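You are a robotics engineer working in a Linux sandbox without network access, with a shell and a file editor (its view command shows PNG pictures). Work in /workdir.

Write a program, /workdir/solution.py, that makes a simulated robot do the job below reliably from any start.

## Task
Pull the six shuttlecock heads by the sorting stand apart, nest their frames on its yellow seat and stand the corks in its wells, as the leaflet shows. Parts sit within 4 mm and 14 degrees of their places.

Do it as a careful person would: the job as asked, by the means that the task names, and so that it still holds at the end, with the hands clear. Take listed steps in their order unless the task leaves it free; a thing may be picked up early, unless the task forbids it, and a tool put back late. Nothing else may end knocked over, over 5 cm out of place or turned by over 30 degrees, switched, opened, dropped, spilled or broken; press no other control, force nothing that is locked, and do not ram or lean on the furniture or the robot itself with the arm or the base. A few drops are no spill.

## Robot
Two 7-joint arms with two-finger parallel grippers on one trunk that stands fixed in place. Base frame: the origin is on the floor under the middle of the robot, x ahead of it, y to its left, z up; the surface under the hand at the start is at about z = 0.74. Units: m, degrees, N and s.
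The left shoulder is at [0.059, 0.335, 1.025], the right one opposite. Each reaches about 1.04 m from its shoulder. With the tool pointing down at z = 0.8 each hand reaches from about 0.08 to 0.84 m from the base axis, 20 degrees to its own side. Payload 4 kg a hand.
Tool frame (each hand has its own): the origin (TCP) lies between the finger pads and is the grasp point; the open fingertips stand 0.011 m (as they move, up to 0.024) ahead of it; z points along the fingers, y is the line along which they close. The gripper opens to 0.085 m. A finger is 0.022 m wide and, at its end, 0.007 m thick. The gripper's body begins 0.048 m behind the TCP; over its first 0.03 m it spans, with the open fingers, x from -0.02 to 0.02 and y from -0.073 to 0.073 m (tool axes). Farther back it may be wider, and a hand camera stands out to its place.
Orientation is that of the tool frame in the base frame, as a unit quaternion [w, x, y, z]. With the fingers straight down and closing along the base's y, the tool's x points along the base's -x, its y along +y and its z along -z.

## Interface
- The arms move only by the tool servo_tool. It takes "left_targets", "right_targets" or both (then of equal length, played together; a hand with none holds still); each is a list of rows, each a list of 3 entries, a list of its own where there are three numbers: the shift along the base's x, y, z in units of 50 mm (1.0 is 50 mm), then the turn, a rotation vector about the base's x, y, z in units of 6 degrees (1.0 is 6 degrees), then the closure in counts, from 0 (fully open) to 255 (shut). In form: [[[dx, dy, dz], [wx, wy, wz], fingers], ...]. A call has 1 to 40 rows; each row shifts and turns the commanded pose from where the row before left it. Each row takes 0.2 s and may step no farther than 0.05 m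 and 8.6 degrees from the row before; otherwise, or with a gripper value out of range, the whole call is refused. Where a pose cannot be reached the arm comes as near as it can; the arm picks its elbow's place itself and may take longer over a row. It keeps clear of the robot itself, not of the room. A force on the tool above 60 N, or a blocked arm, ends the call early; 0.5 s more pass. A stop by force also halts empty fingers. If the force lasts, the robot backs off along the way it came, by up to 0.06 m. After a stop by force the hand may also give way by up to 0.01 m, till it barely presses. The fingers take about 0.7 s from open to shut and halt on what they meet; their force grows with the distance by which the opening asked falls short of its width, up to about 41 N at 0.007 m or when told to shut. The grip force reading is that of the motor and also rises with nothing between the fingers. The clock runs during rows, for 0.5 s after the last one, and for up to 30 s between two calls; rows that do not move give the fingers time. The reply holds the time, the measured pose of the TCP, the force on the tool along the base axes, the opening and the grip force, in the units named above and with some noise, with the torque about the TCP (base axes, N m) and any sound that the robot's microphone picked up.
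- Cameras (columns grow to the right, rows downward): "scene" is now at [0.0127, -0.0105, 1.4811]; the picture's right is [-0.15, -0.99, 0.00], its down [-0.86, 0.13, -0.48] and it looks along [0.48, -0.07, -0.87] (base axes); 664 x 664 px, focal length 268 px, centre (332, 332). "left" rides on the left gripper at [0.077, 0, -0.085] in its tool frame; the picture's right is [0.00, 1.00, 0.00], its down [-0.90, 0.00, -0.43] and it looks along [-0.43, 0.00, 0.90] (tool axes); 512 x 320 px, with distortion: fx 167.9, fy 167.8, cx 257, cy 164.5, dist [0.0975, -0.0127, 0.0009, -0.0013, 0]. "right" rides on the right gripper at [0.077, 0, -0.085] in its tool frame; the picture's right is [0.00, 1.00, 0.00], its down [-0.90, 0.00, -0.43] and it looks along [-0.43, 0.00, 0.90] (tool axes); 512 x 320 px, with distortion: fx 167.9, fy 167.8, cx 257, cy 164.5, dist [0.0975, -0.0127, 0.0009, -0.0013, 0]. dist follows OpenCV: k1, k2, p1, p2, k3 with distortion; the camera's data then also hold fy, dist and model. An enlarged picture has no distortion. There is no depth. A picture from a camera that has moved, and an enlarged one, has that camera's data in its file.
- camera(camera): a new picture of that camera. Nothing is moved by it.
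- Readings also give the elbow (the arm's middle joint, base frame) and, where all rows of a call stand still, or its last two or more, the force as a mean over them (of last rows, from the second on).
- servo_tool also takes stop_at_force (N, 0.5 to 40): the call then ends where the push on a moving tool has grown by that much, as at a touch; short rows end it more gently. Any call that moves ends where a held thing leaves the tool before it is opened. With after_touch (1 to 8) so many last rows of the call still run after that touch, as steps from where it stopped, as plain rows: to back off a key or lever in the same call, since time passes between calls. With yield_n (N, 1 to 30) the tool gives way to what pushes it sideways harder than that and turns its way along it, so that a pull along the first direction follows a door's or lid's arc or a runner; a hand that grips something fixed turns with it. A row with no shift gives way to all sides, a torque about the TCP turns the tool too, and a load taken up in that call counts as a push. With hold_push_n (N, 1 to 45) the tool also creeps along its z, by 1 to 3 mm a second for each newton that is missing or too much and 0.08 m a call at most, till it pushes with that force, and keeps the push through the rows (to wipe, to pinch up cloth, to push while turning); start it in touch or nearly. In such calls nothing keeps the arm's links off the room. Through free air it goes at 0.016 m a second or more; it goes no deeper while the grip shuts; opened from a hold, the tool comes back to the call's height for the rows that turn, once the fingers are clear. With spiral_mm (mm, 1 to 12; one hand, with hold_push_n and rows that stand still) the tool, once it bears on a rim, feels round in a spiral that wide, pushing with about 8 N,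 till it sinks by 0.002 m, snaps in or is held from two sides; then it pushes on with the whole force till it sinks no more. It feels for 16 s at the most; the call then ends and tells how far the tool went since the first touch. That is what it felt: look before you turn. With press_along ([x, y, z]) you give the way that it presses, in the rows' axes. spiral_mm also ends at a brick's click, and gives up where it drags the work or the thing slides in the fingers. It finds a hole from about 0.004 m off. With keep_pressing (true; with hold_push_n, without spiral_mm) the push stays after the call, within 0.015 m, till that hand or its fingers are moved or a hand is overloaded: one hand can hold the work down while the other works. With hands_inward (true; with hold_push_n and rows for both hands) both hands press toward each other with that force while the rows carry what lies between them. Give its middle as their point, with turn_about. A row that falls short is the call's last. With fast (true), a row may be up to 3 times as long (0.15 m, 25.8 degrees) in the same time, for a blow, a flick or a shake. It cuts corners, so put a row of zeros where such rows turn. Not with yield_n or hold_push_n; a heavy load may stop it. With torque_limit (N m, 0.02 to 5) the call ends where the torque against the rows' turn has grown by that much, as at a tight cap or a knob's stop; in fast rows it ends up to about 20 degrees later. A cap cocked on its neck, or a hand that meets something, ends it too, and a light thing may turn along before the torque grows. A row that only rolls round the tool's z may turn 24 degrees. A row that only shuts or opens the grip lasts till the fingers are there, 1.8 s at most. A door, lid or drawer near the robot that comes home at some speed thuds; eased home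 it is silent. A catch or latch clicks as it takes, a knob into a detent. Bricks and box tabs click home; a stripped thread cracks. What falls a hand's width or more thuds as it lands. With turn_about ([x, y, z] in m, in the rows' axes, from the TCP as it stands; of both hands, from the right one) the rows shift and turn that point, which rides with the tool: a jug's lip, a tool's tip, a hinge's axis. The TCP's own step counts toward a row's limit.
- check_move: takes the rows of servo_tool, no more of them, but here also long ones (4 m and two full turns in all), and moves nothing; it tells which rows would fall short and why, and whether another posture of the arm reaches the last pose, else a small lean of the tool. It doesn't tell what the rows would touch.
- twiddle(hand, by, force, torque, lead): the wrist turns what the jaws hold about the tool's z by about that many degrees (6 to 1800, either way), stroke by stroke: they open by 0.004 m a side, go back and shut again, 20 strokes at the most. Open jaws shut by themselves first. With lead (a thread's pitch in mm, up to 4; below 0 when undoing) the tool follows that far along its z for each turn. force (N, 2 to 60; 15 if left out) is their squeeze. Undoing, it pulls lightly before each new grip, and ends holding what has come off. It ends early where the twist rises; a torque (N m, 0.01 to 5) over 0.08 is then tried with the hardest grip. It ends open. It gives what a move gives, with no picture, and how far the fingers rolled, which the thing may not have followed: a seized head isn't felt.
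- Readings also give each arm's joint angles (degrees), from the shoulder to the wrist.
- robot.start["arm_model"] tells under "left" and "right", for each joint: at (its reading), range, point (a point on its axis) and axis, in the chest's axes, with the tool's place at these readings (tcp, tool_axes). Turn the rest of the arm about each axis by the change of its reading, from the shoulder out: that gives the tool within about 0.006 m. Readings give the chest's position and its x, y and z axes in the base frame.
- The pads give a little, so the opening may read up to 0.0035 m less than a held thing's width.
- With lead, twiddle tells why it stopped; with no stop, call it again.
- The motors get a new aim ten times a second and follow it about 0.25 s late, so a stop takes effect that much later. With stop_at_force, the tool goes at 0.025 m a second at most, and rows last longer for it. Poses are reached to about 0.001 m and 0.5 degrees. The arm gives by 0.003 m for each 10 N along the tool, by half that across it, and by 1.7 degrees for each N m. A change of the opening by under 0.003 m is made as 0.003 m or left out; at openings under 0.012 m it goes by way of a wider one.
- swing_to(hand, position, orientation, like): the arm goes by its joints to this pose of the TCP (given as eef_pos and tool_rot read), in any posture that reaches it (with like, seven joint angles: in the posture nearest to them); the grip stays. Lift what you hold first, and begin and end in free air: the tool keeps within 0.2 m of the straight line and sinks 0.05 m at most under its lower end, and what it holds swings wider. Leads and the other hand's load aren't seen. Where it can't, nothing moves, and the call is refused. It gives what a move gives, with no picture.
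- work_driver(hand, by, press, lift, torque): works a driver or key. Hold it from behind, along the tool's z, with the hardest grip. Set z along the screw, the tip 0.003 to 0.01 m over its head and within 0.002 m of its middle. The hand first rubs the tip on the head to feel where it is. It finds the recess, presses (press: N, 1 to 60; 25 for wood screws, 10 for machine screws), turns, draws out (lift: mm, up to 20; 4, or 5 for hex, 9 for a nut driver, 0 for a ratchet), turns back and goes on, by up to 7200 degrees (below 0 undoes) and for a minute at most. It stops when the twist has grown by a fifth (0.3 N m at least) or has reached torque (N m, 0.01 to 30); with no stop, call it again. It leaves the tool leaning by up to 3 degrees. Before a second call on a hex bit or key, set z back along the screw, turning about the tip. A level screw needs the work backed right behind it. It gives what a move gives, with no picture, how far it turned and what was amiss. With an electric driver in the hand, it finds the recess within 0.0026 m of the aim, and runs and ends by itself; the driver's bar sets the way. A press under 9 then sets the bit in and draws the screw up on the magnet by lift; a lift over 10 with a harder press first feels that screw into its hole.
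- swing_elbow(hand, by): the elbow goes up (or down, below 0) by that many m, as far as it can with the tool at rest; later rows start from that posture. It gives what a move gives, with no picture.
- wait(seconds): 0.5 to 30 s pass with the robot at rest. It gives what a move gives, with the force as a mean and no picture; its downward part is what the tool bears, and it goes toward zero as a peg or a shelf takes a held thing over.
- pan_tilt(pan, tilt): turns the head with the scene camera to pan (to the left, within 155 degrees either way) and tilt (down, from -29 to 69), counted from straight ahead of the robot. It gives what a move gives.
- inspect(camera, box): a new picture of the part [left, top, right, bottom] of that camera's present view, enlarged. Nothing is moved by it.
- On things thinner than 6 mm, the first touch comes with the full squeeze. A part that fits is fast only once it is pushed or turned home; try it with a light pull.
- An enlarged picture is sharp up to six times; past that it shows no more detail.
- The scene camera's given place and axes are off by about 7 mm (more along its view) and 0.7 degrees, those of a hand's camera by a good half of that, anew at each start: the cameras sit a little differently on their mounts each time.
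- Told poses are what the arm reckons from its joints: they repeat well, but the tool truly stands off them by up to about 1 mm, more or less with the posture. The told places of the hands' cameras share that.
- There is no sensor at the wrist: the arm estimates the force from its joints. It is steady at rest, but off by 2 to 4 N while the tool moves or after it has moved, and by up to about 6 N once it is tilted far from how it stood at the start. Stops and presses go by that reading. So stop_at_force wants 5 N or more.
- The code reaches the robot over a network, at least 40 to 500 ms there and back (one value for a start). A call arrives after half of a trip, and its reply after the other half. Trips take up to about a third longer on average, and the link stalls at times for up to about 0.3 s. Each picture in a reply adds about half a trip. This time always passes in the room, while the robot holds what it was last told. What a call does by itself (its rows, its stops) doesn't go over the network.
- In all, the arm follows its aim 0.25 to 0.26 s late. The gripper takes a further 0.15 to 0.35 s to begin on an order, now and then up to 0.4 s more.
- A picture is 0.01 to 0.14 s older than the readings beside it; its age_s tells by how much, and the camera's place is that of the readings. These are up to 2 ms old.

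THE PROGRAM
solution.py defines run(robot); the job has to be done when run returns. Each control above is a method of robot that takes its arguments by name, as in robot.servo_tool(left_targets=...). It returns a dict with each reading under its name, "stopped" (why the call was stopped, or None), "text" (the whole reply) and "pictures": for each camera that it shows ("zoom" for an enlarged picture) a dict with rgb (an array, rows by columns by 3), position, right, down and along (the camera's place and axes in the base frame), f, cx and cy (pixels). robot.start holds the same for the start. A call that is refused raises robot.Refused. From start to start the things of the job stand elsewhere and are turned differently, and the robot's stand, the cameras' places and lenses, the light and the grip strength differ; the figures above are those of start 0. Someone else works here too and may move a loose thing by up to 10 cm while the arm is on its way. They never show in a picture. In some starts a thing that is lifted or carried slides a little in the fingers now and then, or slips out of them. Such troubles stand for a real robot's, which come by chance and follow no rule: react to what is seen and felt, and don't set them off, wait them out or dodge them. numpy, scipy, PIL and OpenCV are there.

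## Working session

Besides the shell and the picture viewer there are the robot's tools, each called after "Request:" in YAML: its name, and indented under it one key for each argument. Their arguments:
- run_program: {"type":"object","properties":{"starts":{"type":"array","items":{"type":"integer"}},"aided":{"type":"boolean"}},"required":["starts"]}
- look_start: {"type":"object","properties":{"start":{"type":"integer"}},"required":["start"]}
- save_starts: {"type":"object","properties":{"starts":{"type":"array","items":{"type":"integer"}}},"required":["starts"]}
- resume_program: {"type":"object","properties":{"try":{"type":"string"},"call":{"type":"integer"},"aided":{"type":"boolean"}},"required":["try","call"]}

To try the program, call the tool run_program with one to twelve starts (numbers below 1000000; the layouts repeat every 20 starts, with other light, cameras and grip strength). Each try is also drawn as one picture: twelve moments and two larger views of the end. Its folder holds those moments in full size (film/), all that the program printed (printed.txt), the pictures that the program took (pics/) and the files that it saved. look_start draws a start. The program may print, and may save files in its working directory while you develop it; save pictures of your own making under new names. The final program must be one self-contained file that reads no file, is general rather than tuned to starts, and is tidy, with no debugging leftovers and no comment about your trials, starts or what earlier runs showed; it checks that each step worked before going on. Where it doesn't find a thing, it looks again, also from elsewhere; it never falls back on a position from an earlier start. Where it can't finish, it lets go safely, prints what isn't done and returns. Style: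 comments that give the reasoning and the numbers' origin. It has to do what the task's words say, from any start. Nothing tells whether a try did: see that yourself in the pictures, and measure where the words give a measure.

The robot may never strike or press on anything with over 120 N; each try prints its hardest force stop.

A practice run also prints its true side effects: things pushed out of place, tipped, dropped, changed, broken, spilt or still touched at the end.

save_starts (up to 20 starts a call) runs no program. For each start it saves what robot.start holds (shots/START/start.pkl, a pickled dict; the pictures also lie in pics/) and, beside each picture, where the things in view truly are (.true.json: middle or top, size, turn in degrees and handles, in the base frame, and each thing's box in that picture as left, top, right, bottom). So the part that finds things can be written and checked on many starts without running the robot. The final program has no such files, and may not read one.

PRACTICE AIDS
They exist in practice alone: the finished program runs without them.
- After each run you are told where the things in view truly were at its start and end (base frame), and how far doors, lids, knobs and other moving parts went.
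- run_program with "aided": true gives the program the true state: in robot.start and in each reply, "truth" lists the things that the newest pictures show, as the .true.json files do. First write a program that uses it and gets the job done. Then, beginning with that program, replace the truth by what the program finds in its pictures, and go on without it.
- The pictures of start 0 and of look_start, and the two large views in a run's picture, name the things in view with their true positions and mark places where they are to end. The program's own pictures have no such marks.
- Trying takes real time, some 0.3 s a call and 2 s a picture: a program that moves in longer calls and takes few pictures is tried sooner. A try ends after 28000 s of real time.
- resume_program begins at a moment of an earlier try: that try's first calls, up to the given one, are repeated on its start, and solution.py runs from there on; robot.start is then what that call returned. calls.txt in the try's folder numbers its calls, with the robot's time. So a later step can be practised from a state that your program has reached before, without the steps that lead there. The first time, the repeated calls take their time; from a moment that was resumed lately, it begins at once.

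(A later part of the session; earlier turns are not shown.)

```bash
cd /workdir/dev; wc -l src/*.py; cat build.sh; cat src/a_geometry.py
```

```text
  180 src/a_geometry.py
  361 src/b_vision.py
  314 src/c_robot.py
  720 src/d_job.py
 1575 total
#!/bin/bash
cd /workdir/dev
cat src/a_geometry.py src/b_vision.py src/c_robot.py src/d_job.py > final.py
if [ "$1" = final ]; then cp final.py ../solution.py; else cat final.py debug.py $1 > ../solution.py; fi
python -m pyflakes final.py 2>/dev/null; python -c "import ast;ast.parse(open('../solution.py').read())"; wc -l final.py
"""Pulls six shuttlecock heads apart and sorts their parts on the stand, in the leaflet's order.

1. Each head: one hand lifts it by the cork, the other pulls the frame off. Both parts are
   stood upright on free table.
2. The frames are nested, stem down, on the yellow seat.
3. The corks are stood, dome down, in the wells: back row first, then front row.

The next step is always chosen from a fresh look at the table, so a part that was moved or has
slipped is simply found again. Things are located by fitting their outlines to the pictures.
Units are metres and degrees, except where a comment says mm.
"""
import functools
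import itertools

import cv2
import numpy as np
from scipy.optimize import least_squares
from scipy.spatial.transform import Rotation

MM = 0.001
X, Y, UP = np.eye(3)
TABLE = 0.74                          # height of the work surface, from the task
COUNT = 6
SIDE = {"left": 1, "right": -1}       # sign of y on each hand's own side
OTHER = {"left": "right", "right": "left"}


class Setback(Exception):
    """A step did not work out; the hands are to be freed and the table looked at again."""


# --------------------------------------------------------------------------------- geometry

def unit(v):
    v = np.asarray(v, float)
    return v / np.maximum(np.linalg.norm(v, axis=-1, keepdims=True), 1e-12)


def dot(a, b):
    return np.einsum("...i,...i->...", a, b)


def wrap(angle):
    return (angle + 180) % 360 - 180


def angle_between(a, b):
    return np.degrees(np.arccos(np.clip(dot(unit(a), unit(b)), -1, 1)))


def bearing(v):
    return np.degrees(np.arctan2(v[1], v[0]))


def turned(vector):
    """Rotation matrix of a rotation vector in degrees (or one for each of many)."""
    return Rotation.from_rotvec(np.radians(vector)).as_matrix()


def shortest_turn(a, b):
    """Rotation vector, in degrees, that takes direction a to direction b."""
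    return unit(np.cross(a, b)) * angle_between(a, b)


def pointing_down(yaw, lean=0.0):
    """Tool axes with the fingers down; a positive lean raises the camera's side."""
    return turned(yaw * UP) @ np.diag([-1.0, 1, -1]) @ turned(lean * Y)


def lattice(radius, step, first=X, second=Y):
    """Offsets on a square lattice within a disc."""
    ticks = step * np.arange(-(radius // step), radius // step + 1)
    return np.array([a * first + b * second for a in ticks for b in ticks
                     if np.hypot(a, b) <= radius])


class Pose:
    """Axes R (as columns) and origin p."""

    def __init__(self, R, p):
        self.R, self.p = np.asarray(R, float), np.asarray(p, float)

    @property
    def axis(self):
        return self.R[:, 2]

    def __matmul__(self, other):
        return other.at(self.R @ other.R, self.R @ other.p + self.p)

    def at(self, R, p):
        return Pose(R, p)

    def inverse(self):
        return Pose(self.R.T, -self.R.T @ self.p)

    def shifted(self, by):
        return self.at(self.R, self.p + by)

    def raised_to(self, z):
        return self.shifted(max(z - self.p[2], 0) * UP)

    def points(self, local):
        return np.asarray(local) @ self.R.T + self.p


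# ------------------------------------------------------------------------------------ shapes
# Sizes in mm, measured on close-ups from the hand cameras. A part's origin is its foot (the tip
# of the dome or of the stem), and its z runs from there along its axis.

CORK_RADIUS, CORK_HEIGHT, DOME_CENTRE = 13.1, 23.0, 11.8
BAND_MIDDLE, BAND_WIDTH, TOP_RADIUS, HOLE_RADIUS = 20.3, 4.4, 11.2, 6.0
RING_RADIUS, RING_MIDDLE, RING_HEIGHT, RING_WALL = 19.05, 38.0, 4.0, 1.2
RIB_FROM, RIB_TO, RIB_WIDTH = (11.7, 6.0), (18.1, 36.0), 1.3       # ends as (radius, height)
DISC_RADIUS, DISC_MIDDLE, DISC_HEIGHT = 12.3, 6.6, 1.4
FRAME_FOOT_IN_HEAD = 18.0

# The stand's origin is the middle of the seat on the plate's top; its labels face -x.
PLATE_HEIGHT, PLATE = 8.0, (-55.7, 55.7, -190.0, 45.2)             # x from, to; y from, to
LABELS = ((-48.7, -37.3, -25.2, 25.2), (-54.5, -44.4, -140.6, -90.1))
SEAT_RADIUS, SEAT_HEIGHT = 16.8, 7.6
WELL_OUTSIDE, WELL_INSIDE, WELL_HEIGHT = 17.5, 13.9, 12.0
WELLS = [(x, y) for x in (24.0, -24.0) for y in (-67.2, -115.2, -163.2)]      # back row first
FIRST_FRAME_FOOT, NEST_PITCH = 3.0, 10.0

# Profiles as (radius, height), for resting heights and for keeping clear of the parts.
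CORK_PROFILE = [(CORK_RADIUS * np.sin(a), max(DOME_CENTRE - CORK_RADIUS * np.cos(a), 0))
                for a in np.radians(range(0, 91, 15))]
CORK_PROFILE += [(13.1, 15), (13.1, 19), (13.1, 23), (9, 23), (4, 23)]
FRAME_PROFILE = [(5.5, 0)] + [(12.3 + 0.23 * (h - 5), h) for h in range(5, 37, 4)]
FRAME_PROFILE += [(19.5, 36), (19.5, 40)]
PROFILE = {"cork": CORK_PROFILE, "frame": FRAME_PROFILE,
           "head": CORK_PROFILE + [(r, h + FRAME_FOOT_IN_HEAD) for r, h in FRAME_PROFILE]}
SKIN = {kind: MM * np.array([(r * np.cos(a), r * np.sin(a), h) for r, h in profile
                             for a in np.radians(range(0, 360, 12))])
        for kind, profile in PROFILE.items()}

# Tilts from upright in which the parts can rest on a level surface.
RESTS = {"head": (82, 180), "cork": (0, 38, 79, 90, 180), "frame": (0, 76, 180)}


class Thing(Pose):
    """A head, cork, frame or the stand, with the share of its outline that was seen."""

    def __init__(self, kind, R, p, match=0.0):
        super().__init__(R, p)
        self.kind, self.match = kind, match

    def at(self, R, p):
        return Thing(self.kind, R, p, self.match)

    @property
    def tilt(self):
        return angle_between(self.axis, UP)

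    @property
    def rest(self):
        return min(RESTS[self.kind], key=lambda tilt: abs(tilt - self.tilt))

    @property
    def middle(self):
        return self.p + self.axis * (SKIN[self.kind][-1, 2] / 2 if self.kind in SKIN else 0)

    @property
    def skin(self):
        return self.points(SKIN[self.kind])

    def overlaps(self, other):
        """Whether the two could not both be there: no part is thinner than 20 mm near its middle."""
        return np.linalg.norm(self.middle - other.middle) < 0.02

    def drop_to(self, spot):
        """The shift that puts the middle above this spot and the lowest point at its height."""
        return spot - np.append(self.middle[:2], self.skin[:, 2].min())


def resting(kind, tilt, heading, spot):
    part = Thing(kind, turned(heading * UP) @ turned(tilt * Y), np.zeros(3))
    return part.shifted(part.drop_to(spot))
```

```bash
cd /workdir/dev; cat src/c_robot.py
```

```text
# ------------------------------------------------------------------------------------- robot

SHOULDER = {hand: np.array([0.059, side * 0.335, 1.025]) for hand, side in SIDE.items()}
UPPER_ARM, FOREARM, WRIST_TO_TCP = 0.421, 0.314, 0.310      # from robot.start["arm_model"]
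HOME_JOINTS = [-21, 17, 0, 95, 0, 68, 0]                    # elbow up, over the home position
FULL_OPENING = 0.085
LEANS = (-48, 60)     # beyond these the camera, or the box opposite it, nears the table


def fingertip(width):
    """How far the tips stand ahead of the TCP: 11 mm when open, and they swing on 57 mm links."""
    return 0.011 + 0.057 * (np.sqrt(1 - (width / 0.114 - 0.094) ** 2) - 0.759)


def hand_skin(width, opening):
    """Points on a hand whose fingers move between this width and this opening."""
    inner, outer, tip = width / 2 / MM, opening / 2 / MM, fingertip(width) / MM
    # Boxes in mm as x from, to; y from, to (mirrored); z from, to; spacing of the points.
    # They are measured on pictures of the hand; all but the fingers have 2 to 5 mm to spare.
    boxes = [(-11, 11, inner, outer + 7, tip - 7, tip, 4),
             (-11, 11, inner, outer + 13, -20, tip - 7, 6),
             (-22, 22, inner, outer + 37, -48, -20, 10),
             (-24, 24, 0, 75, -96, -48, 14), (-42, 42, 0, 42, -134, -96, 14),
             (-58, -24, 0, 24, -125, -80, 12), (42, 106, 0, 20, -134, -80, 12),
             (-60, 88, 0, 60, -320, -134, 30)]
    points = []
    for *limits, spacing in boxes:
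        ticks = [np.linspace(a, b, int((b - a) / spacing) + 2)
                 for a, b in zip(limits[::2], limits[1::2])]
        grid = np.stack(np.meshgrid(*ticks), -1).reshape(-1, 3)
        points.append(grid[np.any((grid == limits[::2]) | (grid == limits[1::2]), axis=1)])
    points = np.vstack(points) * MM
    return np.vstack([points, points * [1, -1, 1]])


def attitude(tool):
    """The tool's lean, as a rotation vector from straight down, and its yaw before that lean."""
    lean = shortest_turn(-UP, tool.axis)
    return lean, bearing(-turned(-lean) @ tool.R[:, 0])


def shoulder_to_wrist(hand, tool):
    return tool.p - WRIST_TO_TCP * tool.axis - SHOULDER[hand]


def posture(hand, tool):
    """The arm's stretch and its wrist's three angles (swing, bend, twist) with the elbow up.

    All three are zero where the tool continues the forearm, with the camera on top. The tool
    may have many origins at once.
    """
    span = shoulder_to_wrist(hand, tool)
    stretch, along = np.linalg.norm(span, axis=-1, keepdims=True), unit(span)
    foot = np.clip((UPPER_ARM ** 2 - FOREARM ** 2 + stretch ** 2) / (2 * stretch), 0, UPPER_ARM)
    elbow = foot * along + np.sqrt(UPPER_ARM ** 2 - foot ** 2) * unit(UP - along * along[..., 2:])
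    forearm, elbow_axis = unit(span - elbow), unit(np.cross(UP, along))
    hinge = unit(np.cross(forearm, tool.axis))
    swing = bearing([dot(hinge, elbow_axis), dot(np.cross(elbow_axis, hinge), forearm)])
    twist = bearing([-hinge @ tool.R[:, 1], hinge @ tool.R[:, 0]])
    return stretch[..., 0], swing, angle_between(forearm, tool.axis), twist


def strain(hand, tool):
    """How near a pose is to the arm's limits: under 1 is easy, infinite is out of bounds.

    The bounds are the elbow's and the wrist's ranges less a margin. A wrist that is nearly
    straight or swung far round may flip over, and then runs into its stops. An arm that points
    far across the body has its elbow at the head's mast.
    """
    stretch, swing, bend, twist = posture(hand, tool)
    across = -SIDE[hand] * bearing(shoulder_to_wrist(hand, tool).T)
    within = ((0.28 < stretch) & (stretch < 0.71) & (abs(swing) < 70) & (20 < bend) & (bend < 112)
              & (across < 72))
    shares = (stretch - 0.5) / 0.18, swing / 55, (bend - 68) / 40, twist / 160, across / 65
    return np.where(within, sum(share ** 4 for share in shares), np.inf)


class Rig:
    """The robot's arms and cameras, in terms of poses and pictures."""

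    def __init__(self, robot):
        self.robot, self.reading = robot, robot.start
        self.opening = dict.fromkeys(SIDE, FULL_OPENING)
        self.lens = dict(robot.start["pictures"])
        self.mount = {hand: self.pose(hand).inverse() @ camera_pose(self.lens[hand])
                      for hand in SIDE}
        self.correction = dict.fromkeys(self.lens, Pose(np.eye(3), np.zeros(3)))

    def pose(self, hand):
        w, x, y, z = self.reading[hand + "_tool_rot"]
        return Pose(Rotation.from_quat([x, y, z, w]).as_matrix(), self.reading[hand + "_eef_pos"])

    def width(self, hand):
        return self.reading[hand + "_gripper_width"]

    def turn_head(self, pan, tilt):
        self.reading = self.robot.pan_tilt(pan=pan, tilt=tilt)
        self.lens["scene"] = self.robot.camera(camera="scene")["pictures"]["scene"]
        return Picture(self.lens["scene"], self.correction["scene"])

    def box_around(self, camera, points):
        """The part of a camera's view that holds these points."""
        lens = self.lens[camera]
        place = self.pose(camera) @ self.mount[camera] if camera in SIDE else camera_pose(lens)
        q = (place @ self.correction[camera]).inverse().points(points)
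        xy = q[:, :2] / np.maximum(q[:, 2:], 0.02)
        r2, (k1, k2) = np.minimum(dot(xy, xy), 3)[:, None], lens.get("dist", (0, 0))[:2]
        pixels = lens["f"] * xy * (1 + k1 * r2 + k2 * r2 * r2) + [lens["cx"], lens["cy"]]
        size = np.array(lens["rgb"].shape[1::-1])
        low = np.clip(pixels.min(0), 0, size - 20)
        return [int(v) for v in (*low, *np.clip(pixels.max(0), low + 20, size))]

    def look(self, camera, centre, radius):
        """An enlarged picture of the ball with this centre and radius."""
        return self.look_over(camera, centre + radius * np.vstack([np.eye(3), -np.eye(3)]))

    def look_over(self, camera, points):
        reply = self.robot.inspect(camera=camera, box=self.box_around(camera, points))
        return Picture(reply["pictures"]["zoom"], self.correction[camera])

    def sweep(self, hand, start, goal, step=0.04, turn=8.0):
        """Poses on the straight way from start to goal, turning the way the last joint can."""
        (lean, yaw), (goal_lean, goal_yaw) = attitude(start), attitude(goal)
        wound = posture(hand, start)[3]
        joint = self.reading[hand + "_joint angles"][6] * -SIDE[hand]
        if abs(wound) > 130 and wound * joint < 0:      # past half a turn: the joint tells
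            wound -= 360 * np.sign(wound)
        by = wrap(goal_yaw - yaw)
        wound += by - wrap(bearing(shoulder_to_wrist(hand, goal))
                           - bearing(shoulder_to_wrist(hand, start)))
        wound += wrap(posture(hand, goal)[3] - wound)
        if abs(wound) > 185 and abs(by) + np.linalg.norm(goal.p - start.p) / 0.005 > 20:
            by -= 360 * np.sign(wound)
        n = int(max(np.linalg.norm(goal.p - start.p) / step,
                    (abs(by) + np.linalg.norm(goal_lean - lean)) / turn)) + 1
        return [Pose(turned(lean + t * (goal_lean - lean)) @ pointing_down(yaw + t * by),
                     start.p + t * (goal.p - start.p)) for t in np.arange(1, n + 1) / n]

    def through(self, hand, route, **pace):
        """Poses along a route, with a pause at each corner so that it is not cut."""
        poses, here = [], self.pose(hand)
        for goal in route:
            poses += poses[-1:] + self.sweep(hand, here, goal, **pace)
            here = goal
        return poses

    def rows(self, hand, poses):
        # Counting from the measured pose each time takes out what the arm fell short by.
        fingers = 255 * (1 - self.opening[hand] / FULL_OPENING)
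        return [[((b.p - a.p) / 0.05).tolist(),
                 (np.degrees(Rotation.from_matrix(b.R @ a.R.T).as_rotvec()) / 6).tolist(), fingers]
                for a, b in zip([self.pose(hand)] + poses, poses)]

    def can_follow(self, hand, route):
        rows = self.rows(hand, self.through(hand, route, step=0.1, turn=20))
        return "fall short" not in self.robot.check_move(**{hand + "_targets": rows})["text"]

    def play(self, hand, poses, **options):
        """Runs through the poses; returns why it was stopped, or None."""
        rows = self.rows(hand, poses)
        for first in range(0, len(rows), 40):
            self.reading = self.robot.servo_tool(**{hand + "_targets": rows[first:first + 40]},
                                                 **options)
            if self.reading["stopped"]:
                return self.reading["stopped"]
        return None

    def move(self, hand, route, **pace):
        """Follows a route through free air and makes sure of having arrived."""
        for legs in (route, route[-1:]):
            stopped = self.play(hand, self.through(hand, legs, **pace))
            if stopped:
                raise Setback(f"the {hand} hand was stopped: {stopped}")
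            error = route[-1].inverse() @ self.pose(hand)
            if np.linalg.norm(error.p) < 4 * MM and np.trace(error.R) > 2.997:      # 3 degrees
                return
        raise Setback(f"the {hand} hand fell short of its pose")

    def feel(self, hand, goal, way, force, slow=0.01):
        """Comes to the goal along `way`, the last `slow` metres at 10 mm/s; True if it touched.

        The force is only estimated from the joints, so a stop counts as a touch only if a
        second attempt gets no farther.
        """
        stops = []
        while len(stops) < 2 or (stops[-1] - stops[-2]) @ way > 1.5 * MM:
            lined_up = goal.shifted(-way * min(slow, (goal.p - self.pose(hand).p) @ way))
            poses = self.sweep(hand, self.pose(hand), lined_up, step=0.005)
            poses += self.sweep(hand, lined_up, goal, step=0.002)
            stopped = self.play(hand, poses, stop_at_force=force)
            if not stopped:
                return False
            if "left the tool" in stopped:
                raise Setback(f"the {hand} hand lost its part")
            stops.append(self.pose(hand).p)
        return True

    def untangle(self, hand, pose):
        """Brings a wrist that has flipped over back, by the joints, at a pose in free air."""
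        joints = self.reading[hand + "_joint angles"]
        if abs(joints[4]) > 80 or joints[5] < 0:
            x, y, z, w = Rotation.from_matrix(pose.R).as_quat()
            self.reading = self.robot.swing_to(hand=hand, position=pose.p.tolist(),
                                               orientation=[w, x, y, z], like=HOME_JOINTS)

    def set_fingers(self, hand, opening):
        self.opening[hand] = opening
        self.play(hand, [self.pose(hand)] * 2)


# ------------------------------------------------------------------------------------- table

def disc(radius):
    size = 2 * int(round(radius / Table.CELL)) + 1
    return cv2.getStructuringElement(cv2.MORPH_ELLIPSE, (size, size))


def grown(mask, radius):
    return cv2.dilate(np.uint8(mask), disc(radius)) > 0


def opened(mask, radius):
    """What is left of a mask without the parts that a disc of this radius does not fit into."""
    return cv2.morphologyEx(np.uint8(mask), cv2.MORPH_OPEN, disc(radius)) > 0


def distance_within(mask):
    return cv2.distanceTransform(np.uint8(np.pad(mask, 1)), cv2.DIST_L2, 5)[1:-1, 1:-1] * Table.CELL


class Table:
    """A map of the table from the scene camera: what is free, and how high the rest stands."""

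    CELL = 0.002
    LEVEL = TABLE + 0.013       # mapped at the height of a lying part's axis
    CELLS = np.stack(np.meshgrid(np.arange(0.1, 1.0, CELL), np.arange(-0.75, 0.75, CELL), LEVEL,
                                 indexing="ij"), -1)[:, :, 0]
    CLUTTER = 0.08              # taken for anything unknown; the cones are the tallest, 0.07
    LEAFLET_SLOPE, LEAFLET_HEIGHT = np.tan(np.radians(63)), 0.28        # it leans back by 30 degrees

    def __init__(self, picture, stand):
        self.picture, self.stand = picture, stand
        rgb = cv2.remap(cv2.GaussianBlur(np.float32(picture.rgb), (0, 0), 0.7),
                        np.float32(picture.project(self.CELLS)), None, cv2.INTER_LINEAR)
        light = rgb.mean(-1) + 10
        greenness = (rgb[..., 1] - rgb[..., ::2].max(-1)) / light
        self.green = greenness > 0.5 * np.median(greenness[greenness > 0.08])
        _, labels, boxes, _ = cv2.connectedComponentsWithStats(np.uint8(opened(self.green, 0.01)))
        self.top = self.hull(np.argwhere(labels == 1 + np.argmax(boxes[1:, cv2.CC_STAT_AREA])))
        plate = stand.points(MM * corners(PLATE))
        self.plate = self.hull(self.index(plate))
        rims = stand.points(MM * np.vstack([circle(WELL_OUTSIDE, WELL_HEIGHT, 12, well)[0]
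                                            for well in WELLS]))
        self.busy = self.top & ~self.green & ~self.shadow(
            np.vstack([plate, plate - PLATE_HEIGHT * MM * UP, rims]))
        pale = (np.ptp(rgb, axis=-1) < 0.22 * light) & (light > 0.8 * np.median(light[self.green]))
        # No part is as much as 50 mm across and solid.
        bulky = grown(opened(~self.green & ~self.plate, 0.025), 0.006)
        # Leaflets are pale, and so tall that they hide the table far behind the stand.
        _, labels = cv2.connectedComponents(np.uint8(self.busy & bulky))
        tall = np.isin(labels, labels[self.CELLS[..., 0] > stand.p[0] + 0.25]) & (labels > 0)
        self.paper = opened(tall & pale, 0.006)
        self.pale = self.busy & ~bulky & pale & (distance_within(self.top) > 0.006)
        self.fixed = self.free = None

    def index(self, points):
        cells = np.rint((points[..., :2] - self.CELLS[0, 0, :2]) / self.CELL).astype(int)
        return np.clip(cells, 0, np.array(self.CELLS.shape[:2]) - 1)

    def value(self, layer, points):
        cells = self.index(points)
        return layer[cells[..., 0], cells[..., 1]]

    def hull(self, cells):
        mask = np.zeros(self.CELLS.shape[:2], np.uint8)
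        return cv2.fillConvexPoly(mask, cv2.convexHull(np.int32(cells[:, ::-1])), 1) > 0

    def shadow(self, points):
        """The cells that these points hide from the camera, with 4 mm for blur."""
        eye = self.picture.camera.p
        cast = eye + (points - eye) * (self.LEVEL - eye[2]) / (points[:, 2:] - eye[2])
        return grown(self.hull(self.index(cast)), 0.004)

    def explain(self, part):
        hidden = self.shadow(part.skin)
        self.busy &= ~hidden
        self.pale &= ~hidden

    def settle(self):
        """Takes all that is still unexplained for an obstacle."""
        clutter = grown(opened(self.busy, 0.004), 0.005)
        behind = np.cumsum(np.maximum.accumulate(self.paper, axis=0), axis=0) * self.CELL
        ramp = np.minimum(behind * self.LEAFLET_SLOPE, self.LEAFLET_HEIGHT)
        # A leaflet that stands askew also leans sideways, by up to 40 mm at its top.
        ramp = cv2.dilate(np.float32(ramp), np.ones((3, 21), np.uint8))
        local = self.stand.inverse().points(self.CELLS)[..., :2] / MM
        stand = grown(self.plate, 0.002) * PLATE_HEIGHT
        for centre, radius, height in [((0, 0), SEAT_RADIUS, SEAT_HEIGHT),
                                       *((well, WELL_OUTSIDE, WELL_HEIGHT) for well in WELLS)]:
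            stand[np.linalg.norm(local - centre, axis=-1) < radius + 2] = PLATE_HEIGHT + height
        unseen = ~self.picture.shows(self.CELLS)
        clutter &= ~grown(behind > 0, 0.012)
        self.fixed = TABLE + np.maximum.reduce([ramp, (clutter | unseen) * self.CLUTTER, stand * MM])
        self.free = self.top & (self.fixed == TABLE)

    def heights(self, parts):
        """Height of everything in each cell, with 3 mm to spare around these parts."""
        tops = np.zeros(self.fixed.shape, np.float32)
        for part in parts:
            np.maximum.at(tops, tuple(self.index(part.skin).T), part.skin[:, 2])
        return np.maximum(self.fixed, cv2.dilate(tops, disc(0.004)))
```

```bash
cd /workdir/dev; cat src/b_vision.py
```

```text
# ---------------------------------------------------------------------------------- outlines

WHITE, BLUE, TAN, YELLOW, DARK = range(5)


def circle(radius, height, n, centre=(0, 0)):
    """Points, the stretch of line that each stands for, and outward directions."""
    a = 2 * np.pi * (np.arange(n) + 0.5) / n
    out = np.stack([np.cos(a), np.sin(a), 0 * a], 1)
    return out * radius + [*centre, height], np.cross(UP, out) * 2 * np.pi * radius / n, out


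def lines(a, b, n):
    """Points on the lines from a to b, and the stretch of line that each stands for."""
    t = ((np.arange(n) + 0.5) / n)[:, None]
    along = (b - a)[..., None, :]
    return a[..., None, :] + t * along, along / n + 0 * t


def corners(box):
    x0, x1, y0, y1 = box
    return np.array([[x0, y0, 0], [x1, y0, 0], [x1, y1, 0], [x0, y1, 0]])


class Outline:
    """The edges that a thing shows to an eye, for many poses of it at once.

    Each edge point has a `normal` across the line of sight, which leads out of a patch of its
    `colour`; the `length` in mm of visible edge that it stands for; and the `depth` to which
    that colour reaches inward. The shapes are drawn in their own axes in mm, n points a circle.
    """

    def __init__(self, kind, R, p, eye, n):
        self.eye, self.n, self.pieces = np.einsum("nji,nj->ni", R, eye - p)[:, None] / MM, n, []
        if kind == "stand":
            self.draw_stand()
        if kind in ("cork", "head"):
            self.draw_cork(bare=kind == "cork")
        if kind in ("frame", "head"):
            self.draw_frame(bare=kind == "frame")
        if kind == "stack":
            self.draw_stack()
        points, normal, length, colour, depth = (np.concatenate(x, 1) for x in zip(*self.pieces))
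        seen, to_base = length.max(0) > 0.05, R.transpose(0, 2, 1)
        self.points = MM * points[:, seen] @ to_base + p[:, None]
        self.normal = normal[:, seen] @ to_base
        self.length, self.colour, self.depth = length[:, seen], colour[0, seen], MM * depth[:, seen]

    def add(self, points, normal, length, colour, depth=9.0):
        zero = np.zeros(length.shape, int)
        self.pieces.append((points + 0 * normal, normal, length, colour + zero, depth + zero))

    def facing(self, points, direction):
        return dot(unit(self.eye - points), direction)

    def across(self, points, stretch):
        normal = np.cross(stretch, unit(points - self.eye))
        return unit(normal), np.linalg.norm(normal, axis=-1)

    def edge(self, points, stretch, out, colour, weight, depth=9.0):
        normal, length = self.across(points, stretch)
        self.add(points, normal * np.sign(dot(normal, out))[..., None], length * weight,
                 colour, depth)

    def strip(self, points, stretch, section, colour, weight):
        """Both edges of a thin bar whose cross-section is spanned by the given vectors."""
        normal, length = self.across(points, stretch)
        half = sum(np.abs(dot(normal, side)) for side in section) / 2
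        for way in (normal, -normal):
            self.add(points + half[..., None] * way, way, length * weight, colour, half)

    def draw_cork(self, bare):
        n, centre = self.n, DOME_CENTRE * UP
        view = unit(self.eye - centre)
        sideways = unit(np.cross(UP, view) + 1e-9 * X)
        # Lines of sight graze the dome, and the wall above it, a little on the eye's side.
        a = np.pi * (np.arange(n // 2)[:, None] + 0.5) / (n // 2)
        k = CORK_RADIUS / np.linalg.norm(self.eye - centre, axis=-1, keepdims=True)
        normal = (np.cos(a) * sideways - np.sin(a) * np.cross(view, sideways)) * np.sqrt(1 - k * k)
        normal = normal + k * view
        points = centre + CORK_RADIUS * normal
        on_dome = (points[..., 2] > 0.3) & (normal[..., 2] < 0)
        self.add(points, normal, on_dome * np.pi * CORK_RADIUS / (n // 2), WHITE)
        k = np.minimum(CORK_RADIUS / np.linalg.norm(self.eye[..., :2], axis=-1, keepdims=True), 1)
        for way in (sideways, -sideways):
            out = way * np.sqrt(1 - k * k) + k * np.cross(sideways, UP)
            wall = CORK_RADIUS * out[:, 0]
            self.edge(*lines(wall + centre, wall + (BAND_MIDDLE - BAND_WIDTH / 2) * UP, n // 12),
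                      out, WHITE, k[..., 0] < 1)
        points, stretch, out = circle(CORK_RADIUS, BAND_MIDDLE, n)
        self.strip(points, stretch, [BAND_WIDTH * UP], BLUE, self.facing(points, out) > 0.05)
        # Under a frame the top shows only from well above, and too pale to be tan.
        points, stretch, out = circle(CORK_RADIUS, CORK_HEIGHT, n)
        top = self.facing(points, UP) > (0.15 if bare else 0.6)
        self.edge(points, stretch, out, WHITE, top & (self.facing(points, out) < 0), depth=1.0)
        self.edge(*circle(HOLE_RADIUS, CORK_HEIGHT, n // 2), DARK, top[:, ::2])
        self.edge(*circle(TOP_RADIUS, CORK_HEIGHT, n), TAN, top & bare)

    def draw_frame(self, bare):
        foot = (0 if bare else FRAME_FOOT_IN_HEAD) * UP

        def in_sight(points):
            """Not in front of or behind the head's own cork, where white meets white."""
            miss = np.linalg.norm(np.cross(13 * UP - points, unit(points - self.eye)), axis=-1)
            return bare | (miss > CORK_RADIUS + 2)

        points, stretch, out = circle(RING_RADIUS, RING_MIDDLE + foot[2], self.n)
        self.strip(points, stretch, [RING_HEIGHT * UP, RING_WALL * out], WHITE, in_sight(points))
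        if self.n > 24:
            # The eight ribs are for the fine fit only; their lower third lies in a milky skirt.
            out = circle(1, 0, 8)[2]
            ribs = lines(*(out * r + h * UP + foot for r, h in (RIB_FROM, RIB_TO)), 9)
            points, stretch = (x[:, 3:].reshape(-1, 3) for x in ribs)
            self.strip(points, stretch, [RIB_WIDTH * self.across(points, stretch)[0]], WHITE,
                       0.6 * in_sight(points))
        if bare:
            points, stretch, out = circle(DISC_RADIUS, DISC_MIDDLE, self.n * 3 // 4)
            normal, length = self.across(points, stretch)
            normal = normal * np.sign(dot(normal, out))[..., None]
            self.add(points + normal * np.abs(normal[..., 2:]) * DISC_HEIGHT / 2, normal, length,
                     WHITE)

    def draw_stack(self):
        """Of the top frame in a stack, only the far side of the ring stands out from the others."""
        points, stretch, out = circle(RING_RADIUS, RING_MIDDLE, self.n)
        self.strip(points, stretch, [RING_HEIGHT * UP, RING_WALL * out], WHITE,
                   self.facing(points, out) < -0.15)

    def draw_stand(self):
        """Far edges stand against what lies behind them; faint ones get less weight."""
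        n = self.n
        for height, way in ((SEAT_HEIGHT, -1), (0, 1)):
            points, stretch, out = circle(SEAT_RADIUS, height, n)
            self.edge(points, stretch, out, YELLOW, way * self.facing(points, out) > 0)
        for well in WELLS:
            points, stretch, out = circle(WELL_OUTSIDE, WELL_HEIGHT, n // 2, well)
            self.edge(points, stretch, -out, BLUE, 0.5 * (self.facing(points, out) < -0.02))
            points, stretch, out = circle(WELL_INSIDE, WELL_HEIGHT, n // 2, well)
            self.edge(points, stretch, out, DARK, 0.5 * (self.facing(points, out) < -0.15))
        for box in (PLATE, *LABELS):
            sides = lines(corners(box), np.roll(corners(box), -1, 0), n // 3)
            points, stretch = (x.reshape(-1, 3) for x in sides)
            out = unit(np.cross(stretch, UP))
            if box is PLATE:
                self.edge(points, stretch, out, BLUE, 0.4 * (self.facing(points, out) < 0))
            else:
                self.edge(points, stretch, out, WHITE, 1, depth=0.8)    # margin round the print


# ---------------------------------------------------------------------------------- pictures

def camera_pose(shot):
    axes = np.stack([shot["right"], shot["down"], shot["along"]], 1)
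    return Pose(Rotation.from_matrix(axes).as_matrix(), shot["position"])


class Picture:
    """A picture without distortion, and the fitting of things to it."""

    def __init__(self, shot, correction):
        self.rgb, self.f = shot["rgb"], shot["f"]
        self.camera = camera_pose(shot) @ correction
        self.centre = np.array([shot["cx"], shot["cy"]]) - 0.5      # pixel middles are whole
        self.blurred = {}
        self.jaws = None        # the line along which fingers close on the part that is sought

    def project(self, points):
        q = (points - self.camera.p) @ self.camera.R
        return self.f * q[..., :2] / np.maximum(q[..., 2:], MM) + self.centre

    def at_height(self, pixel, z):
        ray = self.camera.R @ np.append((pixel - self.centre) / self.f, 1)
        return self.camera.p + ray * (z - self.camera.p[2]) / ray[2]

    def shows(self, points):
        pixels = self.project(points)
        return np.all((pixels >= 0) & (pixels <= np.array(self.rgb.shape[1::-1]) - 1), axis=-1)

    def pixel_size(self, point):
        return (point - self.camera.p) @ self.camera.axis / self.f

    def layers(self, blur):
        """How much of each colour there is, paired with the brightness to measure that by."""
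        level = round(2 * np.log2(max(blur, 0.7)))
        if level not in self.blurred:
            r, g, b = cv2.split(cv2.GaussianBlur(np.float32(self.rgb), (0, 0), 2 ** (level / 2)))
            light = (r + g + b) / 3
            # White is weighed so that the green table counts as none, whether lit or in shadow.
            amounts = {WHITE: np.maximum(0.8 * np.minimum(r, b)
                                         - 2.4 * np.maximum(g - (r + b) / 2, 0), 0),
                       BLUE: 1.5 * (b - np.maximum(r, (r + g) / 2)),
                       TAN: 2.5 * np.maximum(r - b, -10), YELLOW: (r + g) / 2 - b, DARK: -light}
            self.blurred[level] = {c: cv2.merge([x, light + 10]) for c, x in amounts.items()}
        return self.blurred[level]

    def step(self, inner, outer, colour, blur):
        """Fall of each point's colour from the inner to the outer place, per unit of light."""
        values = np.empty((2, inner[..., 0].size // len(colour), len(colour), 2), np.float32)
        for side, points in zip(values, (inner, outer)):
            pixels = np.float32(self.project(points)).reshape(side.shape)
            for c in np.unique(colour):
                side[:, colour == c] = cv2.remap(
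                    self.layers(blur)[c], np.ascontiguousarray(pixels[:, colour == c]), None,
                    cv2.INTER_LINEAR, borderMode=cv2.BORDER_REPLICATE)
        fall = (values[0, ..., 0] - values[1, ..., 0]) / values[..., 1].sum(0)
        return fall.reshape(inner.shape[:-1])

    def outline(self, things, n):
        R, p = np.array([t.R for t in things]), np.array([t.p for t in things])
        edges = Outline(things[0].kind, R, p, self.camera.p, n)
        if self.jaws is not None and things[0].kind == "cork":
            # The pads shade a cork's flanks, and their own pale faces would pass for those.
            edges.length *= (edges.colour != WHITE) | (abs(edges.normal @ self.jaws) < 0.7)
        return edges

    def evidence(self, things, shifts, gap, n):
        """Millimetres of edge found for each shift of each thing, and the millimetres sought."""
        edges = self.outline(things, n)
        pixel = self.pixel_size(np.mean([t.p for t in things], axis=0))
        gap = max(gap, 1.2 * pixel)
        inner = edges.points - edges.normal * np.minimum(edges.depth, gap)[..., None]
        outer = edges.points + edges.normal * gap
        batches = np.array_split(shifts[:, None, None], len(shifts) * len(things) // 8000 + 1)
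        fall = np.concatenate([self.step(inner + by, outer + by, edges.colour, 0.6 * gap / pixel)
                               for by in batches])
        # A fall of 0.12 is well above grain and shadows; a stronger one proves no more.
        return (np.tanh(fall / 0.12) * edges.length).sum(-1), edges.length.sum(-1)

    def best_of(self, things, shifts, gap, n=16):
        """The shifted thing with the highest score, and that score.

        Each mm of outline costs 0.35, so a head beats its own cork only if the frame is there.
        """
        found, sought = self.evidence(things, shifts, gap, n)
        score = found - 0.35 * sought
        i, j = np.unravel_index(np.argmax(score), score.shape)
        best = things[j].shifted(shifts[i])
        best.match = found[i, j] / sought[j]
        return best, score[i, j]

    def rate(self, thing):
        return self.best_of([thing], np.zeros((1, 3)), 0.8 * MM, 48)

    def edge_offsets(self, thing, span):
        """For each edge point, how far along its normal the picture has the edge, and a weight."""
        edges = self.outline([thing], 48)
        points, normal, depth = edges.points[0], edges.normal[0], edges.depth[0]
        pixel = self.pixel_size(thing.p)
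        gap, s = max(span / 5, 1.2 * pixel), np.linspace(-span, span, 21)[:, None]
        fall = self.step(points + normal * (s - gap)[..., None],
                         points + normal * (s + gap)[..., None], edges.colour, 0.5 * gap / pixel)
        i = np.argmax((fall * np.exp(-0.5 * (s / span) ** 2))[1:-1], 0) + 1
        a, b, c = (fall[i + k, np.arange(len(i))] for k in (-1, 0, 1))
        peak = np.clip(0.5 * (a - c) / np.minimum(a - 2 * b + c, -1e-6), -1, 1)
        # A bar that is thinner than the gap looks about as wide as the gap.
        widening = 0.9 * np.maximum(gap - depth, 0) * (depth < 0.79 * MM)
        weight = edges.length[0] * np.tanh(np.maximum(b - 0.03, 0) / 0.12) * self.shows(points)
        return points, normal, s[i, 0] + peak * span / 10 - widening, weight

    def refine(self, thing, misfit=None):
        """Draws the outline onto the nearest edges; returns the thing and its score.

        misfit(thing) tells, in standard deviations, how a pose breaks what is known besides.
        """
        def nudged(t, by):
            return t.at(Rotation.from_rotvec(by[3:]).as_matrix() @ t.R, t.p + by[:3])

        for turn, span in enumerate(MM * np.array([3, 2.5, 2, 1.5, 1.2, 0.8, 0.6])):
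            if turn in (0, 2) and thing.kind in ("frame", "head"):
                spins = [thing.at(thing.R @ turned(a * UP), thing.p) for a in range(0, 45, 3)]
                thing = self.best_of(spins, np.zeros((1, 3)), 1.5 * MM, 32)[0]
            span = max(span, 2 * self.pixel_size(thing.p))
            points, normal, offset, weight = self.edge_offsets(thing, span)
            slope = np.hstack([normal, np.cross(points - thing.p, normal)])
            stiffness, pull = np.diag([0.01 ** -2] * 3 + [0.3 ** -2] * 3), np.zeros(6)  # damping
            if misfit:
                now = misfit(thing)
                change = np.array([misfit(nudged(thing, e)) - now for e in 1e-5 * np.eye(6)]) / 1e-5
                stiffness, pull = stiffness + change @ change.T, -change @ now
            move = np.zeros(6)
            for scale in span * np.array([2, 1, 1, 1]) / 3:     # edges farther off fade out
                w = weight / (1 + ((offset - slope @ move) / scale) ** 2) ** 2 / (2 * scale) ** 2
                move = np.linalg.solve(stiffness + (slope.T * w) @ slope,
                                       pull + (slope.T * w) @ offset)
            thing = nudged(thing, move)
        return self.rate(thing)

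    def find_part(self, spots, slack=1):
        """The part that best fits at rest on one of these spots, and its score."""
        centre = spots.mean(0)

        def guess(kind, tilt, headings, spots, gap, n):
            things = [resting(kind, tilt, heading, centre)
                      for heading in (headings if tilt % 180 else [0])]
            return self.best_of(things, (spots - centre) * [1, 1, 0], gap, n)

        def fit(part):
            """Thin bars slip through the first, coarse search, so a finer one follows."""
            part, _ = guess(part.kind, part.rest, bearing(part.axis) + np.arange(-12, 13, 4),
                            part.middle + lattice(0.0046, 0.0015), 1.5 * MM, 24)
            return self.refine(part, at_rest(part.rest, centre[2], slack))

        guesses = sorted((guess(kind, tilt, range(0, 360, 15), spots, 2 * MM, 16)
                          for kind in RESTS for tilt in RESTS[kind]), key=lambda guess: -guess[1])
        fits = [fit(part) for part, _ in guesses[:5]]
        best = max(fits, key=lambda fit: fit[1])[0]
        if best.kind != "head" and 60 < best.tilt < 100:        # it may be one end of a head
            foot = best.p - (best.kind == "frame") * FRAME_FOOT_IN_HEAD * MM * best.axis
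            fits.append(fit(Thing("head", best.R, foot)))
        return max(fits, key=lambda fit: fit[1])

    def confirms(self, part):
        """Whether this cork in its well, or this top frame of a stack, shows as it should stand."""
        if part.kind == "frame":
            rim = Thing("stack", part.R, part.p)
            return self.best_of([rim], lattice(0.0026, 0.0005), 0.8 * MM, 48)[0].match > 0.3
        guess, _ = self.best_of([part], lattice(0.0045, 0.001), MM, 24)
        found, _ = self.refine(guess, near(part, [3, 3, 0.3], 10))
        # The task allows 4 mm and 14 degrees; the rest is left for the error of the fit.
        return (found.match > 0.5 and found.tilt < 9
                and np.linalg.norm(found.middle - part.middle) < 3 * MM)

    def find_stand(self):
        """Tries the stand in every heading on each yellow patch."""
        r, g, b = cv2.split(cv2.GaussianBlur(np.float32(self.rgb), (0, 0), 1))
        yellow = (g - b > 0.35 * r) & (r > g) & (g > 0.6 * r) & (r > 60)
        _, _, boxes, centres = cv2.connectedComponentsWithStats(np.uint8(yellow))
        guesses = []
        for box, centre in zip(boxes[1:], centres[1:]):
            seat = self.at_height(centre, TABLE + (PLATE_HEIGHT + SEAT_HEIGHT) * MM)
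            area = box[cv2.CC_STAT_AREA] * (self.pixel_size(seat) / MM) ** 2
            if 0.3 < area / (np.pi * SEAT_RADIUS ** 2) < 2.5:
                things = [Thing("stand", turned(a * UP), seat - SEAT_HEIGHT * MM * UP)
                          for a in range(0, 360, 2)]
                guesses.append(self.best_of(things, lattice(4.1 * MM, 2 * MM), 2.5 * MM, 24))
        if not guesses:
            return None
        # The cameras are mounted to within a degree, so the plate must look that level.
        stand, _ = self.refine(max(guesses, key=lambda guess: guess[1])[0],
                               lambda thing: thing.axis[:2] / np.radians(1))
        return stand if stand.match > 0.4 else None


def at_rest(tilt, height, slack=1):
    """Misfit of a part that should rest in this tilt on a surface at this height."""
    def misfit(part):
        if tilt % 180:
            lean = [(part.tilt - tilt) / 1.5]
        else:
            lean = part.axis[:2] / np.radians(1.5)
        return np.append(lean, (part.skin[:, 2].min() - height) / (0.4 * MM)) / slack
    return misfit


def near(expected, mm, degrees):
    """Misfit of a thing that should be within so many mm (x, y, z) and degrees of this one."""
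    def misfit(thing):
        return np.append((thing.middle - expected.middle) / MM / mm,
                         (thing.axis - expected.axis) / np.radians(degrees))
    return misfit
```

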